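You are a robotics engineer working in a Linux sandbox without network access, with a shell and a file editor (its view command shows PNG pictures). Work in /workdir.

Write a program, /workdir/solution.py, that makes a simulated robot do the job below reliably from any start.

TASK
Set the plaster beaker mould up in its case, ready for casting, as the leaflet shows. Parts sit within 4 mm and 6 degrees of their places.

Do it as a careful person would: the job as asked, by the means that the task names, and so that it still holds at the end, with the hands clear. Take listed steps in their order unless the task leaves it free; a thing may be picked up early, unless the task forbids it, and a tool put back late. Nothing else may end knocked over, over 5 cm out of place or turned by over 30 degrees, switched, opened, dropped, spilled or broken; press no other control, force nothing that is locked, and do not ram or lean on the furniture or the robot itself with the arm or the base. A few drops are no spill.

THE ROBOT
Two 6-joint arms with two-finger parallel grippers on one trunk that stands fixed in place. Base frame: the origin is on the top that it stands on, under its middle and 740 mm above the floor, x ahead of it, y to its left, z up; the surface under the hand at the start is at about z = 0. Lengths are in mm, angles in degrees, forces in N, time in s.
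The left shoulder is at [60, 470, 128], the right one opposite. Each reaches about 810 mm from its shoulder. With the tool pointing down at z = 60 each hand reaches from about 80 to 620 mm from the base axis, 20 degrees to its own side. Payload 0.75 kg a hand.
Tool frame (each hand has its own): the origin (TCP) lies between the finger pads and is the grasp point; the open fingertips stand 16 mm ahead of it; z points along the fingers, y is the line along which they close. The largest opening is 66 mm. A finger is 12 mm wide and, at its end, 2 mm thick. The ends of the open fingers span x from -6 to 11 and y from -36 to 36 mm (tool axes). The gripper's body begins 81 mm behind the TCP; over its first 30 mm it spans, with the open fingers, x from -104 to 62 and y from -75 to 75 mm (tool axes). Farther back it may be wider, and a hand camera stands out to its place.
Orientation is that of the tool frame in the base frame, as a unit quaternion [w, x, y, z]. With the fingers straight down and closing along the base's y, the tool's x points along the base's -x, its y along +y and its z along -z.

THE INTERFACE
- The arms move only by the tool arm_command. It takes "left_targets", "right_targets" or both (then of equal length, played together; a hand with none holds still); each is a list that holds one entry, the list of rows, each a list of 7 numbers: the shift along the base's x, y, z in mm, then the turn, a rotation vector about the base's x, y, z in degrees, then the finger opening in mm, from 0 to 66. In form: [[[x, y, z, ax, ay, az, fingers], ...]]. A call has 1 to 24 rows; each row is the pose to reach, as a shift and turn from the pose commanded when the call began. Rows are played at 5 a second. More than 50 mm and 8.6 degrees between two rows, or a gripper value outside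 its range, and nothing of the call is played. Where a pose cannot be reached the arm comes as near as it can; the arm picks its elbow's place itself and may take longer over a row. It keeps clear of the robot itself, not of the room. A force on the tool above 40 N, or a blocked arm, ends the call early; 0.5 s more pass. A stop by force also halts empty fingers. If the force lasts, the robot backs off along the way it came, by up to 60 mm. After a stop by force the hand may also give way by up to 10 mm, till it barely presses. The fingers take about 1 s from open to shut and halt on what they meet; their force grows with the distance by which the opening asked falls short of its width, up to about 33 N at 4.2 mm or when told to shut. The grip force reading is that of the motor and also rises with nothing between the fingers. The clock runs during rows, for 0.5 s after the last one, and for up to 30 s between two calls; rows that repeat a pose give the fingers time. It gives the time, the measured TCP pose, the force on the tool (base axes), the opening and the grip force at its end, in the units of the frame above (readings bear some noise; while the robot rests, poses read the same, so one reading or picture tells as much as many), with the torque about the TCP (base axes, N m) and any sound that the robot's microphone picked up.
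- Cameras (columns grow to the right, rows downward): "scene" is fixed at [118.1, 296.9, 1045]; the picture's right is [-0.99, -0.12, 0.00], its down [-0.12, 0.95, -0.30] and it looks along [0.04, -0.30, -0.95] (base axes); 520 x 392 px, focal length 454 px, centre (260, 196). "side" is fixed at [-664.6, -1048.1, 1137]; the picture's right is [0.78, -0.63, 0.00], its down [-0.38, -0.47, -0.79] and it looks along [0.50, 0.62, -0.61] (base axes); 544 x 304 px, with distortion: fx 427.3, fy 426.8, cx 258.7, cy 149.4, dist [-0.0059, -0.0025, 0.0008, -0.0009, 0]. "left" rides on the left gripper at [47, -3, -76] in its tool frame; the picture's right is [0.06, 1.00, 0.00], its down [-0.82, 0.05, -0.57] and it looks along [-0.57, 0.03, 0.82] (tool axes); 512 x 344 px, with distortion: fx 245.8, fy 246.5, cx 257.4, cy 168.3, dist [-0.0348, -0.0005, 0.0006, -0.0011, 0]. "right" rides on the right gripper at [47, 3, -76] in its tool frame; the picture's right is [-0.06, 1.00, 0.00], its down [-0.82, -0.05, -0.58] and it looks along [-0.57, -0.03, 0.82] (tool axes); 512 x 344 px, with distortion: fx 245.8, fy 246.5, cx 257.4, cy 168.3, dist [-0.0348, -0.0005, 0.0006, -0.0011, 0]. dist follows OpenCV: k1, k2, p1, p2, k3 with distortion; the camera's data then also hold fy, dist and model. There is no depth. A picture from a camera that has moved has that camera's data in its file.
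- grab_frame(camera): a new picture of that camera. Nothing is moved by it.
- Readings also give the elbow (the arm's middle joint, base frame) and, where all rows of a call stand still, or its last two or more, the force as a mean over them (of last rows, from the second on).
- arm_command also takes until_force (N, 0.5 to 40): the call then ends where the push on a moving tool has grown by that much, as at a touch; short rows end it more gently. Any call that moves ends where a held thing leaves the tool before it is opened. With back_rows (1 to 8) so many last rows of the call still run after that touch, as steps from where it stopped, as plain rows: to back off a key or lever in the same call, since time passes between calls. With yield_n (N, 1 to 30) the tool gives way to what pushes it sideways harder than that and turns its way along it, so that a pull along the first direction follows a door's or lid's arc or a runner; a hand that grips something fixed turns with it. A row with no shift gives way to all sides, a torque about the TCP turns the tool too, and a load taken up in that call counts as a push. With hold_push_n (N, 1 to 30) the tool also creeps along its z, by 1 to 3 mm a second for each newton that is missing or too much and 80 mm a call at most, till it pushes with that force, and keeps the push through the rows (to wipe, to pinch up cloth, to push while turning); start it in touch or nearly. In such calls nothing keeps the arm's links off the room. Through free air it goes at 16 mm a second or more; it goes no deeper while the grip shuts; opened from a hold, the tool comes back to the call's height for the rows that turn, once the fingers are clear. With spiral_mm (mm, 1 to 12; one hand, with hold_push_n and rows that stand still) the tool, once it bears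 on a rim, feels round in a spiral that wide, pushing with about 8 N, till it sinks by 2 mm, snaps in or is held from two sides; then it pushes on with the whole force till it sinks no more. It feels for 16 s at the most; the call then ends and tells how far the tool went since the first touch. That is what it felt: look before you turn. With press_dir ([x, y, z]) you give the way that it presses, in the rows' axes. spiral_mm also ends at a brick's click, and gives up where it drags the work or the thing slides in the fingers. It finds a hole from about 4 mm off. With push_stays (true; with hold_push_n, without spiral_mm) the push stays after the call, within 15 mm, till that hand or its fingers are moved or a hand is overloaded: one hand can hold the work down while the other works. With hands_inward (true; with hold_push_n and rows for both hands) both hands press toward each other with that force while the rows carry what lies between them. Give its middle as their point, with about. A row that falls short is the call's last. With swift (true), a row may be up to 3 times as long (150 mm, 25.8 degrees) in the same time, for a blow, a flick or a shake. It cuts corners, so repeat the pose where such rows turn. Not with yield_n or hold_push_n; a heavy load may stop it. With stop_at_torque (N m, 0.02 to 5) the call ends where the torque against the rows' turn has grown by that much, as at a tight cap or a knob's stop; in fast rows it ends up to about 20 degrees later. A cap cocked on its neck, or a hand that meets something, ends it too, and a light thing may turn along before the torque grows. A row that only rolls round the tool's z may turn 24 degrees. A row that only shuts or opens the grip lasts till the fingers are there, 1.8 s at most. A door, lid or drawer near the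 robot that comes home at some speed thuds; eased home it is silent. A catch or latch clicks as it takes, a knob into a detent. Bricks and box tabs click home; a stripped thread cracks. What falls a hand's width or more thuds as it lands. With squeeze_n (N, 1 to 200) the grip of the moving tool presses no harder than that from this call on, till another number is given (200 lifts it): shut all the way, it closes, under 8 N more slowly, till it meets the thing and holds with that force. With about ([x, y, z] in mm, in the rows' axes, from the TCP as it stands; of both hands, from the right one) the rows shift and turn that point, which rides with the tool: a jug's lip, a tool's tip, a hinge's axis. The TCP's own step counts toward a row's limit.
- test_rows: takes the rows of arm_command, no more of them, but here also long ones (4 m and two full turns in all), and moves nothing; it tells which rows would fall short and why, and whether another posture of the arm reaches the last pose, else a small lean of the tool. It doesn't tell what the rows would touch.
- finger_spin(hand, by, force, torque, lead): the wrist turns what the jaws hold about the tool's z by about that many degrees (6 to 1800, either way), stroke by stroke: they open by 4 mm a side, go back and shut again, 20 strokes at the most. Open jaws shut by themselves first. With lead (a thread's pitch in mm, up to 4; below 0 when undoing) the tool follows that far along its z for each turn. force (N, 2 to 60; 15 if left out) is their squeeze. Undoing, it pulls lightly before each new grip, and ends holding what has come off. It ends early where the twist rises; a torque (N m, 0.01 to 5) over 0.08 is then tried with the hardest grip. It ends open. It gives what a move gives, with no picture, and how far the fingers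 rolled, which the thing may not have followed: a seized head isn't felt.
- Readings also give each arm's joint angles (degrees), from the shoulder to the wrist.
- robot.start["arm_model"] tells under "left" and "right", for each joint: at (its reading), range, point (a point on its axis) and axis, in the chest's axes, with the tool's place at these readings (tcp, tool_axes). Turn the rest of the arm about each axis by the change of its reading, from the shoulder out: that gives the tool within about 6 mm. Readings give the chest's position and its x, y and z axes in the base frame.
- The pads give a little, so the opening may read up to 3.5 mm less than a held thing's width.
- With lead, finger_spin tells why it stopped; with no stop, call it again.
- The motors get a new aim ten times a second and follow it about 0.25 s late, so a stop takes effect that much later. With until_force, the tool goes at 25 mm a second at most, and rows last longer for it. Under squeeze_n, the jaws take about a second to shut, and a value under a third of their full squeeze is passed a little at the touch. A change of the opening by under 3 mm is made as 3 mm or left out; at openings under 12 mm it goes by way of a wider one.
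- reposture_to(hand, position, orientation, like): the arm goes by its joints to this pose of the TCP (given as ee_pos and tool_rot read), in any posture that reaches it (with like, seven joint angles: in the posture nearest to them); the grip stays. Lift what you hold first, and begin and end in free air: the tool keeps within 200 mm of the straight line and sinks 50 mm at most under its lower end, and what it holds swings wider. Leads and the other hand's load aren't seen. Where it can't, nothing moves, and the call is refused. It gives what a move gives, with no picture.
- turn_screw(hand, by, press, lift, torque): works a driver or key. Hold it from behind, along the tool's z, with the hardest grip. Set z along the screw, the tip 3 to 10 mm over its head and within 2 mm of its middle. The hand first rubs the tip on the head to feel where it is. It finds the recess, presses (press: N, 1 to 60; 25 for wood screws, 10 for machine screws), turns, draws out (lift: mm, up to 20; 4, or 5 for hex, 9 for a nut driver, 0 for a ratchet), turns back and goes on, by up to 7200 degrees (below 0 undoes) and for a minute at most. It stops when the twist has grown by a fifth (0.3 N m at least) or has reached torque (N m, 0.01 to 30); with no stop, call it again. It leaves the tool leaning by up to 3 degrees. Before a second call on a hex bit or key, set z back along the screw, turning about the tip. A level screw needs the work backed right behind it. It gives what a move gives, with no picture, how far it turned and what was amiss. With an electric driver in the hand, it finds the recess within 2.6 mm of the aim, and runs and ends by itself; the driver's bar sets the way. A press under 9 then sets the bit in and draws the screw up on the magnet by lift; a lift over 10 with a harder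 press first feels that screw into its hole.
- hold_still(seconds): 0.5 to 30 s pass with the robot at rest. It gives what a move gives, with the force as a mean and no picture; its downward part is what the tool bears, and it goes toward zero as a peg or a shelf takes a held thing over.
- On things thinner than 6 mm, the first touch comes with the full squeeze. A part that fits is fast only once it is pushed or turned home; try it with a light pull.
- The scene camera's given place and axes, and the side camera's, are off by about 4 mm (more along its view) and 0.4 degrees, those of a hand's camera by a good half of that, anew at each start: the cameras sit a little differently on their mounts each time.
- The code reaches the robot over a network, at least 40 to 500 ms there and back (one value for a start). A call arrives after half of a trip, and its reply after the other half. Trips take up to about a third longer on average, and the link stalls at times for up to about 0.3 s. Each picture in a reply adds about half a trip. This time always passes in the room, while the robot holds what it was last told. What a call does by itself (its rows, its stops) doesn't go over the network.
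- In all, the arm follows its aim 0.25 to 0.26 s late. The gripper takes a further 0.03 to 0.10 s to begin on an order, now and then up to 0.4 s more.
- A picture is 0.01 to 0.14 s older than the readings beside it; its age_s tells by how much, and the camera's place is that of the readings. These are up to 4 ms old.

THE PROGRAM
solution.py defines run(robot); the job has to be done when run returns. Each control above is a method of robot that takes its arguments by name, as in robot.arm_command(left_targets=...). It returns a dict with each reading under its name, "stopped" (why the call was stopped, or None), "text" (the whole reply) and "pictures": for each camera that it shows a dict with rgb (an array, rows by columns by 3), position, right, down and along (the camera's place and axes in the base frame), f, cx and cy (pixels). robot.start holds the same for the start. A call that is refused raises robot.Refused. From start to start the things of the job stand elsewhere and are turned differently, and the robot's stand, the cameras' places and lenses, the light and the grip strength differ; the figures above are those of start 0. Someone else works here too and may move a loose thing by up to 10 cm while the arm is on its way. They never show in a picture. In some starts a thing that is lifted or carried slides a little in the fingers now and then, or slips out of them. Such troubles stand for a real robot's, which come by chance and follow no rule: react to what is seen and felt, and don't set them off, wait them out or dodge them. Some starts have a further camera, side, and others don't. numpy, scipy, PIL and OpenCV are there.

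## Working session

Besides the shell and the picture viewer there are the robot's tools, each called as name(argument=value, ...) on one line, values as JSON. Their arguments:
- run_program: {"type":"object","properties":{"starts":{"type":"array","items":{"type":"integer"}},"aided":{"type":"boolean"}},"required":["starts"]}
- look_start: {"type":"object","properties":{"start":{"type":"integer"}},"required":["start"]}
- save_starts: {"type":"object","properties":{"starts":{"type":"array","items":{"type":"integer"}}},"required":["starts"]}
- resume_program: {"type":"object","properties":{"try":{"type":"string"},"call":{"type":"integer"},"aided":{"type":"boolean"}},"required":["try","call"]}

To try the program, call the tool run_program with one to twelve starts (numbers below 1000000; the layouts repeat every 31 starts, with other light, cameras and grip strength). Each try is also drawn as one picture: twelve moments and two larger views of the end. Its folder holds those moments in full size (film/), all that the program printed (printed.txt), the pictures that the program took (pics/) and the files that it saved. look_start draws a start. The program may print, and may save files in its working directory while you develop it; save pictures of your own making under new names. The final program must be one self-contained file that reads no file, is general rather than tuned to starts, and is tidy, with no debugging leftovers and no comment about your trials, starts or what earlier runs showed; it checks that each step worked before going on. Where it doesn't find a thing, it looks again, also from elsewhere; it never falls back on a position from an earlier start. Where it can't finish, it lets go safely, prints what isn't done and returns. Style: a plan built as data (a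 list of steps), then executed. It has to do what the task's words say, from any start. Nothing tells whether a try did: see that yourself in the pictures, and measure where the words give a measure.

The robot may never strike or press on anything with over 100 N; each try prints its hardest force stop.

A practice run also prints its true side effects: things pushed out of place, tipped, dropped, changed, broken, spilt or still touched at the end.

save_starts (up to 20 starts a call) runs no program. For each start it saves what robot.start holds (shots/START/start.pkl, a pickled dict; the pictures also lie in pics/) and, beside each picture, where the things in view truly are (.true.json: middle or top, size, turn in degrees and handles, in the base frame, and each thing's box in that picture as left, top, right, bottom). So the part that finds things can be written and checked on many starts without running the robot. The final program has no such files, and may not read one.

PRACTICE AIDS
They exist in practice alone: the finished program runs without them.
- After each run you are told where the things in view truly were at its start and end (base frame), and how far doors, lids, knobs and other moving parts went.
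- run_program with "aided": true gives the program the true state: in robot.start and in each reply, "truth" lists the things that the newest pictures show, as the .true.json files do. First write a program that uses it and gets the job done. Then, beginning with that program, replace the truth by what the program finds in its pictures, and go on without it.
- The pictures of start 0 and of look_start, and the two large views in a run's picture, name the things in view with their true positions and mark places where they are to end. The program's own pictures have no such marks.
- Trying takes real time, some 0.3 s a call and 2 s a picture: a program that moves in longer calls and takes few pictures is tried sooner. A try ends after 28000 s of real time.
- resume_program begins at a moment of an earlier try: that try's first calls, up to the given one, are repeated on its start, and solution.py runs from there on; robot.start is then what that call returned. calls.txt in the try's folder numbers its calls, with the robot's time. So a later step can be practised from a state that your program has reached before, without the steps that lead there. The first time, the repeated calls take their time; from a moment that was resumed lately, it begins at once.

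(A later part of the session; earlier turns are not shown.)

```bash
cd /workdir && cat src/e_planning.py
```

```text
# ---------------------------------------------------------------- choosing grips and ways

@dataclass(frozen=True, eq=False)
class WayIn:
    """A part's way to a seat, in shifts from that seat."""
    approach: list       # from where it hovers to where it is about to enter
    stages: list         # each a list of stops (x, y, z, sway on the way there); it is looked at after each stage


@dataclass(frozen=True, eq=False)
class Handling:
    """How a kind of part is held and set in."""
    grips: list          # x, y and z of the fingertips on the part, and the turn of the hand
    width: float         # of the part between the fingers
    squeeze: float
    way_in: WayIn
    hollow: bool = False  # one finger lies in a hollow


def round_grips(height):
    return [(0, 0, height, yaw) for yaw in range(0, 360, 30)]


def grips_about(points, axis, widths):
    """Poses of the tool from all sides on some points of a part, each with the width between the fingers.

    The widths are given by the turn, about an axis, of the line along which the fingers close.
    """
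    return [(shift(*point) @ turn(axis, roll) @ turn('y', pitch) @ shift(z=4) @ inverse(FINGER_TIP), width)
            for point in points for roll, width in widths.items() for pitch in range(0, 360, 15)]


TILTS = (0, 8, -8, 16, -16, 24, -24, 32, -32, 40, -40)
COARSE_TILTS = (0, -15, 15, -30, 30)
HOME = (0, 0, -2, 0)
HANDLING = {
    FOOT: Handling(round_grips(11), 49, 200, WayIn([(0, 0, 60), (0, 0, 14)], [[(0, 0, 10, 0), (0, 0, -2, 1.3)]])),
    # A side piece keeps inward to pass the case's rim, and then outward to pass the foot piece.
    SIDE: Handling([(0, -41, 55, yaw) for yaw in (0, 180)], 22.5, 200,
                   WayIn([(0, -20, 62), (0, -2, 53), (0, 0, 42)],
                         [[(0, 1.5, 38, 0), (0, 1.5, 22.5, 1.5)], [(0, -2, 17, 0), (0, -2, 7, 0.8), HOME]]),
                   hollow=True),
    COLLAR: Handling([(0, -34, 7, yaw) for yaw in (0, 180)], 27.3, 200,
                     WayIn([(0, -12, 42), (0, -1, 26), (0, -0.2, 12)], [[(0, 0, 7, 0), (0, 0, -2, 0.8)]]), hollow=True),
    BAND: Handling([(x, 0, 13, yaw) for x in (-70, 70) for yaw in (0, 180)], 13, 200,
                   WayIn([(0, 0, 70), (0, 0, 50)], [[(0, 0, 32, 1.8)], [(0, 0, 23, 0), (0, 0, 11, 1.2), HOME]])),
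    CUP: Handling(round_grips(28), 54, 12, WayIn([(0, 0, 42), (0, 0, 19)], [[(0, 0, 6, 1.3), HOME]])),
}


def grips_for(kind):
    """The tool's poses on an upright part.

    The tool tilts about a point between its tips and the part's top, so that the fingers stay in the middle.
    """
    grips = []
    for tilt, (x, y, z, yaw) in itertools.product(TILTS, HANDLING[kind].grips):
        aside = -0.5 * (kind.top[0, 2] - z) * np.tan(tilt * RADIAN) * HANDLING[kind].hollow
        grips.append(standing(x, y, yaw, z) @ DOWN @ shift(-aside) @ turn('y', tilt) @ inverse(FINGER_TIP))
    return grips


TURNING_GRIPS = {
    FOOT: grips_about([(0, 0, 14.5)], 'z', dict.fromkeys(range(0, 360, 30), 49)),
    CUP: grips_about([(0, 0, 33)], 'z', dict.fromkeys(range(0, 360, 30), 54)),
    COLLAR: grips_about([(x, -23.75, 12) for x in (-34, 34)], 'x', {0: 47.5, 90: 24, 180: 47.5, 270: 24}),
    SIDE: [(shift(z=rise) @ grip, HANDLING[SIDE].width) for rise in (0, 8, 16) for grip in grips_for(SIDE)],
    BAND: [(grip, HANDLING[BAND].width) for grip in grips_for(BAND)],
}
ONTO_TABLE = WayIn([(0, 0, 45), (0, 0, 12)], [[HOME]])
STEEPNESSES = (38, 45, 55)
HOPS = [(min(0.75 * row - 18, 6), 2 * np.sin(45 * row * RADIAN) - 0.5) for row in range(1, 36)]   # ahead, rise
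SHOVES = [(length, length * curve) for length in (40, 70, 110, 160) for curve in (0, 0.25, -0.25, 0.5, -0.5)]
WATCHING = [(-40, 170), (-28, 180), (-55, 190), (-35, 230), (-52, 250), (-20, 260), (-45, 320)]   # tilt, distance
CELLS = sorted((cell for cell in itertools.product(range(80, 440, 30), range(-330, 331, 30))
                if from_shoulders(cell)[0] > 230), key=lambda cell: from_shoulders(cell)[1])
OWN_BASE = Obstacles([(Shape(turned([(100, -128), (100, -48)], count=16)), np.eye(4))]
                     + [(shape, np.eye(4)) for shape in ARM_BASE[3:4]])
PARKED = {side: joints_for(side, shift(250, y, 300) @ DOWN) for side, y in (('left', 500), ('right', -500))}


@dataclass(frozen=True, eq=False)
class Transfer:
    """One arm's taking of a part to a seat, which is given in the frame of its bed or of the base."""
    arm: Arm
    part: Thing
    grip: np.ndarray     # the tool's pose in the part's frame
    width: float
    bed: Thing
    seat: np.ndarray
    way_in: WayIn

    def goal(self, offset=(0, 0, 0)):
        return self.bed.place @ self.seat @ shift(*offset) if self.bed else shift(*offset) @ self.seat

    def tool(self, offset=(0, 0, 0)):
        """Where the tool must be to hold the part, as it now sits in the fingers, at a shift from its seat."""
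        return self.goal(offset) @ inverse(self.part.pose)

    @property
    def lead(self):
        """The middle of the held part's bottom, in the tool's frame."""
        return carry(self.part.pose, self.part.kind.base.mean(0) * (1, 1, 0))

    @property
    def offsets(self):
        """The shifts from the seat of some points round the part's bottom."""
        shifts = carry(self.part.place, self.part.kind.base) - carry(self.goal(), self.part.kind.base)
        return shifts @ self.goal()[:3, :3] if self.bed else shifts

    @property
    def lean(self):
        return lean_of(self.part.place @ inverse(self.goal()))


def swaying(start, stops):
    """Shifts, a row apart, that lead through stops. Toward a stop with a sway they go slowly, and circle."""
    shifts = []
    for *stop, sway in stops:
        count = 2 + int(abs(stop[2] - start[2]) / (0.55 if sway else 3))
        radii = sway * np.minimum(np.minimum(np.arange(count) + 1, np.arange(count)[::-1]) / 3, 1)
        shifts += list(np.linspace(start, stop, count + 1)[1:] + ring(arc(radii[:, None], 45, 45 * count, count), 0))
        start = stop
    return shifts


def above(kind, pose, grip, height):
    """The tool at a grip on a part, drawn up along its pads till the fingertips are this high over the part."""
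    tool = pose @ grip
    up = (0, 0, 1) - tool[2, 1] * tool[:3, 1]
    top = (carry(pose, kind.shape.corners) - (tool @ FINGER_TIP)[:3, 3]) @ unit(up)
    return shift(*unit(up) * (top.max() + height)) @ tool


@dataclass(frozen=True, eq=False)
class Scoop:
    """A way of taking up a lying side piece, which is too wide for the fingers.

    The slanted, open hand slides one fingertip under the top end, raises that end till
    the piece is as steep as the fingers, and then goes on round its wall.
    """
    arm: Arm
    source: np.ndarray   # the pose of the lying piece
    steepness: float
    tilt: float
    yaw: float

    @property
    def on_its_back(self):
        return self.source[2, 1] > 0

    @property
    def fits_under(self):
        """Whether the fingertip lies flat enough for the gap under the piece."""
        return self.steepness + abs(self.tilt) < (47 if self.on_its_back else 80)

    def raised(self, angle):
        """The pose of the piece when it is tipped up on its bottom edge."""
        hinge = shift(y=-51.7 if self.on_its_back else -18.1)
        return self.source @ hinge @ turn('x', -angle if self.on_its_back else angle) @ inverse(hinge)

    def tool(self, angle=0.0, ahead=0.0, depth=0.0, opening=WIDEST):
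        """The tool's pose with the piece tipped up on the lower finger, moved ahead and deeper along the piece."""
        end, lip = self.raised(self.steepness), (0, -47.5 if self.on_its_back else -32.3, SIDE_HEIGHT)
        tool = pose_from(end[:3, :3], (0, 0, 0)) @ shift(y=opening / 2 * (1 if self.on_its_back else -1))
        tool = tool @ turn('z', self.yaw) @ DOWN @ turn('y', self.tilt) @ inverse(FINGER_TIP)
        sunk = carry(self.source, lip)[2] + min(carry(pose, shape.corners)[:, 2].min()
                                                for shape, pose in gripper_solids(tool, opening)[:2])
        forward = -unit(self.source[:3, 2] * (1, 1, 0))
        return shift(*carry(self.raised(angle), lip) + ahead * forward - (sunk / end[2, 2] + depth) * end[:3, 2]) @ tool

    @property
    def held(self):
        """About the pose of the piece in the tool's frame, once it is gripped."""
        return inverse(self.tool(self.steepness, 0, 22, 17)) @ self.raised(self.steepness)

    @property
    def stops(self):
        """Over the table before the piece, on the table, under the piece, and round its wall."""
        return [shift(z=50) @ self.tool(ahead=-18), self.tool(ahead=-18), self.tool(ahead=6),
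                self.tool(self.steepness - 5, 10, 26, 42)]


@dataclass(frozen=True, eq=False)
class Shove:
    """A move of a part over the table: pushed at an edge by both fingers, or dragged by pressing on its top."""
    arm: Arm
    opening: float
    tools: list
    move: np.ndarray     # of the part, in the base frame
    pressing: bool = False


def along_arc(frame, length, bend):
    """The moves, a row apart, that take a frame ahead along its x while turning it."""
    count = int(length / 7)
    step = turn('z', bend / count / 2) @ shift(length / count) @ turn('z', bend / count / 2)
    return [frame @ np.linalg.matrix_power(step, k) @ inverse(frame) for k in range(count + 1)]


def lies_flat(kind, pose):
    """Whether this is a side piece that lies more or less on its back or its face."""
    return kind is SIDE and abs(pose[2, 1]) > 0.9


def opening_for(width):
    return min(width + 15, WIDEST)


def strain(hand, tools, opening=WIDEST):
    """A cost that grows as the joints near their limits, or the hand its arm's base; infinite beyond them."""
    cost = 0.0
    for tool in tools:
        joints = hand.joints_for(tool)
        room, gap = np.minimum(joints - JOINTS_LOW, JOINTS_HIGH - joints), np.inf
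        if room.min() > 4 and from_shoulders(tool[:3, 3])[0] < 280:
            gap = OWN_BASE.gap(gripper_solids(shift(*-SHOULDERS[hand.side]) @ tool_at(hand.side, joints), opening))
        if room.min() < 4 or gap < 9:
            return np.inf
        cost = max(cost, 4 * (ramp(-room / (10, 10, 25, 10, 10, 12), -1, 0) ** 2).sum() + 0.7 * max(24 - gap, 0))
    return cost


def nearness(gap):
    """A cost that grows as the hand comes near to something."""
    return np.inf if gap < 2.5 else 12 * max(1 - gap / 22, 0) ** 2


def slanting(kind, pose, grip):
    """A cost for the slant of the hand on a part that rests at some pose; infinite if it cannot be held so."""
    tool = pose @ grip
    if tool[2, 2] > -0.4 or abs(tool[2, 1]) > (0.2 if settled(kind, pose) else 0.9):
        return np.inf
    gap = Obstacles([TABLE, (kind.shape, pose)]).gap(gripper_solids(tool, 0)[2:])
    return ((180 - lean_of(tool)) / 35) ** 2 + 4 * tool[2, 1] ** 2 + nearness(gap - 5)


def gaze(point, yaw, tilt, distance):
    """A pose of the tool from which its camera has a point in the free half of its picture."""
    return shift(*point) @ turn('z', yaw) @ DOWN @ turn('y', tilt) @ shift(40, 0, -distance)


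def raised(side, joints, height, radius):
    """Two postures that draw the wrist up to a height over the shoulder, and then in to a radius.

    Where the arm's length draws the wrist inward as it rises, the hand leans out to stay over its place.
    """
    frames = joint_frames(side, joints)
    plane, (out, _, level) = frames[0], (inverse(frames[0]) @ frames[3])[:3, 3]
    hand, height = shift(-out, 0, -level) @ inverse(plane) @ frames[-1], max(height, level)
    reach = min(out, np.sqrt(max(585, np.hypot(out, level)) ** 2 - height ** 2))
    tools = [shift(reach, 0, height) @ turn('y', (reach - out) / (HAND_LENGTH + 40) / RADIAN) @ hand,
             shift(min(radius, reach), 0, height) @ hand]
    return [np.clip(joints_for(side, plane @ tool), JOINTS_LOW + 2, JOINTS_HIGH - 2) for tool in tools]


class Planner:
    def __init__(self, world, arms):
        self.world, self.arms = world, arms
        self.tried, self.scooped, self.cramped = [], [], []

    def obstacles(self, arm, without=(), table=False):
        things = [thing for thing in self.world.known if thing not in without and thing.parent is not arm.hand]
        others = [solid for other in self.arms if other is not arm for solid in other.hand.solids()]
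        own_base, case = SHOULDERS[arm.side], self.world.case
        if case in things and any(map(self.world.in_pocket, without)):
            things.remove(case)
            others += self.world.case_walls
        fixtures = [solid for solid in FIXTURES if not np.array_equal(solid[1][:3, 3], own_base)]
        return Obstacles([(thing.kind.shape, thing.place) for thing in things] + others + fixtures + [TABLE] * table)

    @staticmethod
    def body(arm, joints, opening=None):
        """The hand with its forearm and its load."""
        solids = arm.hand.solids(joints, opening)[:-len(UPPER_ARM)]
        if arm.load:
            solids.append((arm.load.kind.shape, arm.hand.frames(joints)[-1] @ arm.load.pose))
        return solids

    def route(self, arm, goal):
        """Stops in joint space that lead to a posture, clear of everything; None if there are none.

        Where the hand has no room to turn on the direct way, the arm first swings to point straight ahead.
        """
        obstacles, start = self.obstacles(arm, table=True), arm.hand.joints
        ends = [(arm.hand.frames(joints)[-1][:3, 3], obstacles.gap(self.body(arm, joints))) for joints in (start, goal)]

        def spare(joints):
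            at = arm.hand.frames(joints)[-1][:3, 3]
            needed = min([30] + [gap - 3 + 0.2 * np.linalg.norm(at - end) for end, gap in ends])
            return obstacles.gap(self.body(arm, joints)) - needed

        best = (-12, None)
        for detour, radius, height in itertools.product((False, True), (600, 380), (0, 200, 250, 300, 350, 400)):
            if best[0] >= (-6 if detour else 0):
                break
            up, down = (raised(arm.side, joints, height, radius) for joints in (start, goal))
            ahead = [np.r_[0, joints[1:]] for joints in (up[-1], down[-1]) if detour]
            stops = [start, *up, *ahead, *down[::-1], goal]
            worst = np.inf
            for joints in (joints for a, b in zip(stops, stops[1:])
                           for joints in np.linspace(a, b, 2 + int(abs(b - a).max() / 3))):
                worst = min(worst, spare(joints))
                if worst <= best[0]:
                    break
            else:
                best = (worst, stops[1:])
        return best[1]

    def viewpoints(self, arm, point, distance):
        """Postures from which a hand sees a point, the easiest first, each with the turn of the hand."""
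        obstacles, found = self.obstacles(arm, table=True), []
        for tilt, yaw in itertools.product(COARSE_TILTS, range(0, 360, 30)):
            tool = gaze(point, yaw, tilt, distance)
            cost = strain(arm.hand, [tool]) + (tilt / 20) ** 2
            if cost < np.inf and tool[2, 3] > 145:
                joints = arm.hand.joints_for(tool)
                if obstacles.gap(self.body(arm, joints)) > 40:
                    found.append((cost, yaw, joints))
        return [(yaw, joints) for _, yaw, joints in sorted(found, key=first)]

    def round_about(self, arm, point, distance):
        """Up to four postures from which a hand sees a point from different sides, in the order of its wrist's roll."""
        chosen = {}
        for yaw, joints in self.viewpoints(arm, point, distance):
            if all(abs((yaw - other + 180) % 360 - 180) >= 60 for other in chosen):
                chosen[yaw] = joints
        return sorted(list(chosen.values())[:4], key=itemgetter(5))

    def watchpoints(self, watcher, transfer):
        """Postures from which the idle hand sees the part enter its seat, out of the other's way; the best first."""
        arm, part, approach = transfer.arm, transfer.part, transfer.way_in.approach
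        tools = [transfer.tool(offset) for offset in [(0, 0, 0), (0, 0, 100), approach[0], approach[-1]]]
        busy = [arm.hand.solids(arm.hand.joints_for(tool)) for tool in tools]
        others = [(thing.kind.shape, thing.place) for thing in self.world.known if thing is not part]
        worker, room = Obstacles(sum(busy, [])), self.obstacles(watcher, table=True)
        probes = carry(transfer.goal(approach[-1]), along_outline(part.kind.base, 30)[0])
        found = []
        for (tilt, distance), yaw in itertools.product(WATCHING, range(0, 360, 15)):
            tool = gaze(probes.mean(0) + (0, 0, 12), yaw, tilt, distance)
            cost = strain(watcher.hand, [tool])
            if cost < 2:
                joints = watcher.hand.joints_for(tool)
                body = self.body(watcher, joints)
                if room.gap(body) > 30 and worker.gap(body) > 45:
                    eye = inverse(tool @ self.world.cameras[watcher.side].pose)
                    blockers = Blockers([(shape, eye @ pose) for shape, pose in others + busy[-1]])
                    found.append((blockers.hide(carry(eye, probes)).mean() + 0.1 * cost + distance / 250, joints))
        return [joints for _, joints in sorted(found, key=first)]

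    def _crowding(self, transfer, source):
        """A cost for how near the hand comes to other things where it takes the part and leaves it."""
        arm, part, grip = transfer.arm, transfer.part, transfer.grip
        mould = [thing for thing in self.world.known if self.world.case in (thing, thing.parent)]
        opening = opening_for(transfer.width)
        gaps = []
        for bed, tool in ((part.parent, source @ grip), (part.parent, above(part.kind, source, grip, 30)),
                          (transfer.bed, transfer.goal() @ grip)):
            body = self.body(arm, arm.hand.joints_for(tool), opening)
            gaps.append(self.obstacles(arm, [part] + mould * bool(bed)).gap(body))
        neighbours = [(SIDE.shape, thing.place) for thing in mould if thing.kind is SIDE and thing is not part]
        if transfer.bed and part.kind is SIDE and neighbours and Obstacles(neighbours).gap(body) < -1:
            return np.inf
        return nearness(min(gaps))

    def _staleness(self, arm, part, grip):
        """A cost for taking a part in a way that has been tried before."""
        return sum(0.7 + 2 * np.allclose(old.grip, grip) for old in self.tried if (old.arm, old.part) == (arm, part))

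    def _cheapest(self, sources, bed, seat, way_in):
        """The best transfer to a seat of one of some parts, each given with its pose, and its cost."""
        options = []
        for arm, (part, source) in itertools.product(self.arms, sources):
            kind, width = part.kind, HANDLING[part.kind].width
            for grip in grips_for(kind):
                slant = 180 - lean_of(grip)
                cost = (slant / (12 if HANDLING[kind].hollow else 16)) ** 2 + self._staleness(arm, part, grip)
                cost += strain(arm.hand, [source @ grip, above(kind, source, grip, 30)], opening_for(width))
                for like in kind.like_turns if cost < np.inf else ():
                    transfer = Transfer(arm, part, grip, width, bed, seat @ like, way_in)
                    hover, goal = transfer.goal(way_in.approach[0]), transfer.goal()
                    tools = [hover @ grip, goal @ grip, above(kind, goal, grip, 30)]
                    options.append((cost + strain(arm.hand, tools), transfer, source))
        best = np.inf, None
        for cost, transfer, source in sorted(options, key=first):
            if cost >= best[0]:
                break
            best = min(best, (cost + self._crowding(transfer, source), transfer), key=first)
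        return best

    def free_spots(self, part, rest, cells=CELLS):
        """Poses on the table, well clear of everything; by default those in the middle of both arms' reach first."""
        obstacles = Obstacles(self.world.room([part]))
        for (x, y), yaw in itertools.product(cells, range(0, rest.period or 1, 45)):
            pose = standing(x, y, yaw) @ rest.pose
            if obstacles.gap([(part.kind.shape, pose)]) > 28:
                yield pose

    def _awkwardness(self, arm, part, pose, grip, width):
        """A cost for taking or leaving a part with some grip at a pose on the table."""
        cost = slanting(part.kind, pose, grip)
        tools = [pose @ grip, above(part.kind, pose, grip, 30)] if cost < np.inf else []
        cost += strain(arm.hand, tools, opening_for(width))
        if cost == np.inf:
            return cost
        bodies = [arm.hand.solids(arm.hand.joints_for(tool), opening_for(width)) for tool in tools]
        return cost + nearness(self.obstacles(arm, [part]).gap(sum(bodies, [])))

    def way_down(self, arm):
        """A transfer of an arm's load to a free spot on the table, upright if that can be."""
        part, grip = arm.load, inverse(arm.load.pose)
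        for rest in RESTS[part.kind]:
            for spot, like in itertools.product(self.free_spots(part, rest), part.kind.like_turns):
                if self._awkwardness(arm, part, spot @ like, grip, arm.width) < 5:
                    return Transfer(arm, part, grip, arm.width, None, spot @ like, ONTO_TABLE)
        raise Setback(f'there is no room to set the {part.kind.name} down')

    def _takings(self, part, pose, rest):
        """The cost, arm, grip and width of the ways of taking a part at a pose so that it can be left in a rest."""
        kind = part.kind
        for grip, width in TURNING_GRIPS[kind]:
            if slanting(kind, pose, grip) < 8 and any(slanting(kind, rest.pose @ like, grip) < 8
                                                      for like in kind.like_turns):
                for arm in self.arms:
                    cost = self._awkwardness(arm, part, pose, grip, width)
                    if cost < 14:
                        yield cost + self._staleness(arm, part, grip), arm, grip, width

    def _turning(self, part):
        """A transfer that leaves a part upright on a free spot, or else where it can be turned upright next."""
        rests, cells = RESTS[part.kind], sorted(CELLS, key=lambda cell: np.hypot(*(cell - part.middle[:2])))
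        for rank, rest in enumerate(rests):
            takings, best = sorted(self._takings(part, part.place, rest), key=first)[:16], (np.inf, None)
            for count, spot in enumerate(self.free_spots(part, rest, cells) if takings else ()):
                if best[0] < 7 + count / 12 or count > 400:
                    break
                ways = [(cost + self._awkwardness(arm, part, spot @ like, grip, width),
                         Transfer(arm, part, grip, width, None, spot @ like, ONTO_TABLE))
                        for cost, arm, grip, width in takings for like in part.kind.like_turns]
                cost, transfer = min(ways, key=first)
                if rank and cost < best[0]:
                    onward = [way[0] for better in rests[:rank] for way in self._takings(part, transfer.seat, better)]
                    cost += min(onward, default=np.inf)
                best = min(best, (cost, transfer), key=first)
            if best[1]:
                return best[1]

    def room_below(self, arm):
        """How far an arm can go straight down before it or its load touches something."""
        obstacles = self.obstacles(arm, table=True)
        for depth in itertools.count(0, 2):
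            joints = arm.hand.joints_for(shift(z=-depth - 2) @ arm.hand.place)
            if not within_limits(joints, 1) or obstacles.gap(self.body(arm, joints)) < -2:
                return depth

    def scoop(self, part, source, room=4):
        """The best way of scooping up a side piece that lies at this pose; None if there is none."""
        if not lies_flat(part.kind, source) or bottom_of(SIDE, source) > 10:
            return None
        options = []
        for arm, steepness, tilt, yaw in itertools.product(self.arms, STEEPNESSES, TILTS, (0, 180)):
            scoop = Scoop(arm, source, steepness, tilt, yaw)
            if scoop.fits_under:
                cost = (tilt / 16) ** 2 + steepness / 8 + 2 * self.scooped.count((part, arm, steepness))
                options.append((cost + strain(arm.hand, scoop.stops), scoop))
        for cost, scoop in sorted(options, key=first):
            if cost == np.inf:
                return None
            arm, obstacles = scoop.arm, self.obstacles(scoop.arm, [part])
            bodies = [self.body(arm, arm.hand.joints_for(tool), WIDEST) for tool in scoop.stops]
            if all(obstacles.gap(body) > room and Obstacles([TABLE]).gap(body[2:]) > 8 for body in bodies):
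                return scoop

    def _pushing(self, part, frame, moves):
        """Shoves that make these moves of a part, from behind a frame on the table under it."""
        piece = Obstacles([(part.kind.shape, part.place)])
        stances = [(WIDEST, 0), (20, 0), (12, 24), (12, -24)] if part.kind in (SIDE, BAND) else [(20, 0)]
        for (opening, aside), tilt, yaw, arm in itertools.product(stances, COARSE_TILTS, (0, 180), self.arms):
            tool = frame @ standing(-110, aside, yaw, 8) @ DOWN @ turn('y', tilt) @ inverse(FINGER_TIP)
            for _ in range(3):
                tool = shift(*frame[:3, 0] * piece.gap(gripper_solids(tool, opening)[:2])) @ tool
            start = shift(*-9 * frame[:3, 0]) @ tool
            tools = [shift(z=top_of(part.kind, part.place) + 20) @ start, start]
            tools += [move @ tool for move in moves] + [moves[-1] @ start]
            yield Shove(arm, opening, tools, moves[-1])

    def _dragging(self, part, moves):
        """Shoves that make these moves of a lying side piece, with the fingertips on the middle of its wall."""
        spot = max(carry(shift(z=8) @ part.place, [(0, -51.7, 40), (0, -28.5, 40)]), key=itemgetter(2))
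        for tilt, yaw, arm in itertools.product(COARSE_TILTS, range(0, 360, 30), self.arms):
            tool = shift(*spot) @ turn('z', yaw) @ DOWN @ turn('y', tilt) @ inverse(FINGER_TIP)
            yield Shove(arm, 12, [shift(z=35) @ tool] + [move @ tool for move in moves], moves[-1], pressing=True)

    def _first_clear(self, part, shoves):
        """The first of some shoves that its arm can make without touching anything else, or None."""
        obstacles = {arm: self.obstacles(arm, [part]) for arm in self.arms}
        for shove in shoves:
            arm = shove.arm
            bodies = (self.body(arm, arm.hand.joints_for(tool), shove.opening) for tool in shove.tools)
            if strain(arm.hand, shove.tools) < 5 and all(obstacles[arm].gap(body) > 4 for body in bodies):
                return shove

    def shove(self, part):
        """A shove after which a lying side piece can be scooped up, or else one to new and open ground."""
        obstacles, best = Obstacles(self.world.room([part])), (-np.inf, None)
        self.cramped.append(part.middle)
        for (length, bend), heading in itertools.product(SHOVES, range(0, 360, 30)):
            frame = standing(*part.middle[:2], yaw_of(part.place) + heading)
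            moves = along_arc(frame, length, bend)
            gaps = [obstacles.gap([(part.kind.shape, move @ part.place)]) for move in moves]
            end = carry(moves[-1], part.middle)
            inland = min(end[0] - 30, 560 - end[0], 520 - abs(end[1]))
            drags = self._dragging(part, moves) if lies_flat(part.kind, part.place) and not bend else ()
            pushes = self._pushing(part, frame, moves) if heading % 90 == 0 else ()
            free = inland > 0 and min(gaps) > min(gaps[0], 8) - 4
            if shove := free and self._first_clear(part, itertools.chain(drags, pushes)):
                if self.scoop(part, moves[-1] @ part.place, 12):
                    return shove
                novelty = np.linalg.norm(self.cramped - end, axis=1).min()
                best = max(best, (min(gaps[-1], inland) + 0.4 * novelty, shove), key=first)
        return best[1]

    def _toward(self, parts, seat):
        """The best transfer, with its cost, straight to a seat in the case or to where the other arm takes over."""
        case, way_in = self.world.case, HANDLING[parts[0].kind].way_in
        sources = [(part, part.place) for part in parts]
        best = self._cheapest(sources, case, seat, way_in)
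        for spot in itertools.islice(self.free_spots(parts[0], RESTS[parts[0].kind][0]), 60):
            if best[0] < 7 or best[1] and self.world.in_pocket(best[1].part):
                break
            onward = 4 + self._cheapest([(parts[0], spot)], case, seat, way_in)[0]
            if onward < best[0]:
                cost, relay = self._cheapest(sources, None, spot, ONTO_TABLE)
                best = min(best, (cost + onward, relay), key=first)
        return best

    def transfer(self, parts, seat):
        """The next transfer toward a seat, or None. A fallen part, or one by an arm's base, is first put right."""
        part = parts[0]
        cost, transfer = self._toward(parts, seat) if part.upright else (np.inf, None)
        if cost > 8 and from_shoulders(part.middle)[0] < 200 and part.kind not in (SIDE, BAND):
            transfer = self._turning(part) or transfer
        return transfer or next(filter(None, map(self._turning, parts)), None)
```

```bash
cd /workdir && sed -n '110,135p;222,275p' runs/057_start125/log.txt | cut -c1-260; ls runs/057_start125 | tr '\n' ' ' | cut -c1-1500
```

```text
149  392   pic51 right 0.3s ca1:69/96/49 si6:240/77/85 | chg [ 0.1  0.0  0.0 -0.0  0.0  0.0] err [ 0.3 -0.1 -0.4 -0.0]
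149  392   trim  miss [-0.9 -0.1  2.2  0.2 -0.0 -0.1]
150  396   slide miss [-0.2  1.3 -0.7  0.2 -0.2  0.0] F [-1.5 -7.5 -1.7] w 37.9
153  401   trim  miss [-0.9  1.0 -0.7  0.1  0.1 -0.2]
154  404   fingers 0 -> 22.8 23.6
155  406   slide miss [ 0.1  1.1  3.1  0.4  0.1 -0.1] F [ 0.7  2.2 -3.5] w 22.6
156  406   pic52 right 0.3s ca1:61/95/60 si6:301/86/96 | chg [ 1.1 -0.7 -0.1  1.3 -0.9  0.9] err [ 1.2  1.1  0.1 -0.2]
157  411 REPLY arm_command stopped in row 7 (right hand): the held thing left the tool; the commanded pose is now the measured one []
158  412 SETBACK stopped in row 7 (right hand): the held thing left the tool; the commanded pose is now the measured one
158  412 STEP the right side piece into the case
159  415   fingers 34.5 -> 35.0 0.1
160  417   slide miss [-1.0  0.8  0.6  0.2  0.2  0.1] F [ 1.5  6.8  2.5] w 35.0
163  425   pic53 scene 0.2s ca1:182/94/100
163  425   find 4.1s missing [] leaflet [626.4 -37.0 -77.7] []
163  425   pic54 scene 0.2s ca1:182/94/100
167  442   pic55 right 0.1s 
169  448   pic56 right 0.1s ca1:26/100/100
171  453   pic57 right 0.1s ca1:74/78/96
174  460   pic58 right 0.1s ca1:130/87/97
174  460 NOTE closely 42s side 4 [ 61 -57] True [] TRUE [([62.0, -59.0, 22.0], 92, 138.0)]
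177  498   pic59 scene 0.2s ca1:182/94/100
177  498  transfer 0.2s left side piece 7 at [ 195.7  324.9   45.4] tilt 0 to [ 85.3   5.3]
180  508   pic60 left 0.2s si7:170/94/96 | chg [-0.0 -0.4  0.0 -0.0  0.0 -0.3] err [ 1.1 -1.1 -0.9 -0.5]
181  510   slide miss [ 0.2  0.3  0.4 -0.0  0.0 -0.2] F [-0.5  0.8 -2.5] w 37.4
182  510   pic61 left 0.2s si7:193/93/94 | chg [-0.2 -0.0  0.0 -0.0  0.0 -0.0] err [ 0.9 -1.2 -0.9 -0.5]
182  510   trim  miss [-0.2  0.2  0.4  0.1 -0.0 -0.1]
284  768   pic101 left 0.4s ca1:41/100/91 si8:160/88/92 | chg [-0.5 -0.2  0.2  0.2 -0.2 -0.2] err [-0.3  0.4 -0.4 -0.2]
284  768   pic102 right 0.2s ca1:79/83/48 si8:115/87/97 | chg [ 0.3 -0.0  0.5 -0.1 -0.0  0.1] err [ 0.2  0.4  0.1 -0.1]
284  768  RELEASED off [-0.0 -0.2  0.7  0.1 -0.3 -0.1] lean 0.3
284  768 STEP the left side piece into the case
285  772   slide miss [-0.1  0.9 -1.9  0.3  0.2  0.1] F [  5.7 -11.3   5.2] w 34.3
288  782   slide miss [ 0.1  0.2  0.9  0.1  0.0 -0.0] F [ 4.4  2.0  0.3] w 34.6
291  792   pic103 scene 0.1s ca1:132/99/100
291  792 NOTE scoop right 90 45 -8 180 [ 60.8 -57.5  21.2]
296  810   pic104 right 0.3s ca1:75/56/57 si6:194/88/97 | chg [ 0.0  0.0  0.2 -0.2  0.3  0.0] err [-0.0  0.4  1.1 -0.2] tilt 92
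297  814   slide miss [-0.1 -0.5 -2.2 -0.4 -0.1  0.2] F [-0.1 -2.3  0.5] w 64.8
298  816   slide miss [-0.0 -1.0 -2.4 -0.5  0.0  0.1] F [-0.5 -1.8  2.0] w 65.0
302  833   fingers 42 -> 41.5 0.3
303  837   slide miss [-0.5  1.2  1.5  0.5 -0.3  0.3] F [ 1.7 -2.9 -2.6] w 41.8
304  840   fingers 0 -> 28.1 23.5
305  842   slide miss [-0.5  0.8  2.4  0.3 -0.1  0.3] F [-0.3  0.2 -2.2] w 27.8
306  842   pic105 right 0.3s ca1:38/69/89 si6:355/13/27! | chg [-0.1 -0.0 -0.1 -0.0 -0.0  0.0] err [ 8.8 -3.3 -5.2 11.2] tilt 55
306  842   pic106 right 0.3s ca1:38/69/89 si6:350/14/29! | chg [-0.1 -0.0 -0.1 -0.0 -0.0  0.0] err [ 8.8 -3.3 -5.2 11.2] tilt 55
306  842   pic107 right 0.2s ca1:36/77/75 si6:303/35/65? | chg [ -8.3   1.8   6.6  -4.2  -1.3 -13.4] err [ 1.0 -1.4  1.3  1.4] tilt 55
306  842 SETBACK the right arm has no clear way
306  842 STEP the left side piece into the case
307  848   slide miss [ 0.5  1.3  2.4  0.4 -0.3  0.1] F [-1.5  0.3 -2.3] w 27.8
307  848 SETBACK the right arm has no clear way
307  848 STEP the left side piece into the case
307  848 SETBACK the right arm has no clear way
307  848 STEP the left side piece into the case
307  848 SETBACK the right arm has no clear way
307  848 STEP the left side piece into the case
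307  848 SETBACK the right arm has no clear way
307  848 STEP the left side piece into the case
307  848 SETBACK the right arm has no clear way
307  848 STEP the left side piece into the case
307  848 SETBACK the right arm has no clear way
307  848 STEP the left side piece into the case
307  848 SETBACK the right arm has no clear way
307  848 STEP the left side piece into the case
307  848 SETBACK the right arm has no clear way
307  848 STEP the left side piece into the case
307  848 SETBACK the right arm has no clear way
307  848 SETBACK the right arm has no clear way
307  848 SETBACK the right arm has no clear way
307  848 SETBACK the right arm has no clear way
307  848 SETBACK the right arm has no clear way
307  848 SETBACK the right arm has no clear way
307  848 SETBACK the right arm has no clear way
307  848 SETBACK the right arm has no clear way
307  848 SETBACK the right arm has no clear way
307  848 SETBACK the right arm has no clear way
307  848 SETBACK the right arm has no clear way
308  881   slide miss [-0.9  0.4  0.5 -0.1 -0.4  0.1] F [-0.4 -1.4 -2.7] w 34.3
309  884   slide miss [ 0.2 -1.1 -2.1 -0.4 -0.3  0.2] F [ 1.1  1.5 -1.6] w 27.6
310  887   fingers 39.6 -> 39.6 0.5
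311  890   slide miss [-0.5 -0.6 -1.3 -0.3 -0.0  0.3] F [-0.3  1.6 -0.4] w 39.6
311  890 END
calls.txt film film.png log.txt ov001.jpg ov002.jpg ov003.jpg ov004.jpg ov005.jpg ov006.jpg ov007.jpg ov008.jpg ov009.jpg ov010.jpg ov011.jpg ov012.jpg ov013.jpg ov014.jpg ov015.jpg ov016.jpg ov017.jpg ov018.jpg ov019.jpg ov020.jpg ov021.jpg ov022.jpg ov023.jpg ov024.jpg ov025.jpg ov026.jpg ov027.jpg ov028.jpg ov029.jpg ov030.jpg ov031.jpg ov032.jpg ov033.jpg ov034.jpg ov035.jpg ov036.jpg ov037.jpg ov038.jpg ov039.jpg ov040.jpg ov041.jpg ov042.jpg ov043.jpg ov044.jpg ov045.jpg ov046.jpg ov047.jpg ov048.jpg ov049.jpg ov050.jpg ov051.jpg ov052.jpg ov053.jpg ov054.jpg ov055.jpg ov056.jpg ov057.jpg ov058.jpg ov059.jpg ov060.jpg ov061.jpg ov062.jpg ov063.jpg ov064.jpg ov065.jpg ov066.jpg ov067.jpg ov068.jpg ov069.jpg ov070.jpg ov071.jpg ov072.jpg ov073.jpg ov074.jpg ov075.jpg ov076.jpg ov077.jpg ov078.jpg ov079.jpg ov080.jpg ov081.jpg ov082.jpg ov083.jpg ov084.jpg ov085.jpg ov086.jpg ov087.jpg ov088.jpg ov089.jpg ov090.jpg ov091.jpg ov092.jpg ov093.jpg ov094.jpg ov095.jpg ov096.jpg ov097.jpg ov098.jpg ov099.jpg ov100.jpg ov101.jpg ov102.jpg ov103.jpg ov104.jpg ov105.jpg ov106.jpg ov107.jpg pics printed.txt rec.pkl snap005.pkl snap029.pkl snap070.pkl snap109.pkl snap143.pkl snap162.pkl snap176.pkl snap211.pkl snap251.pkl snap290.pkl solution.py 
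```

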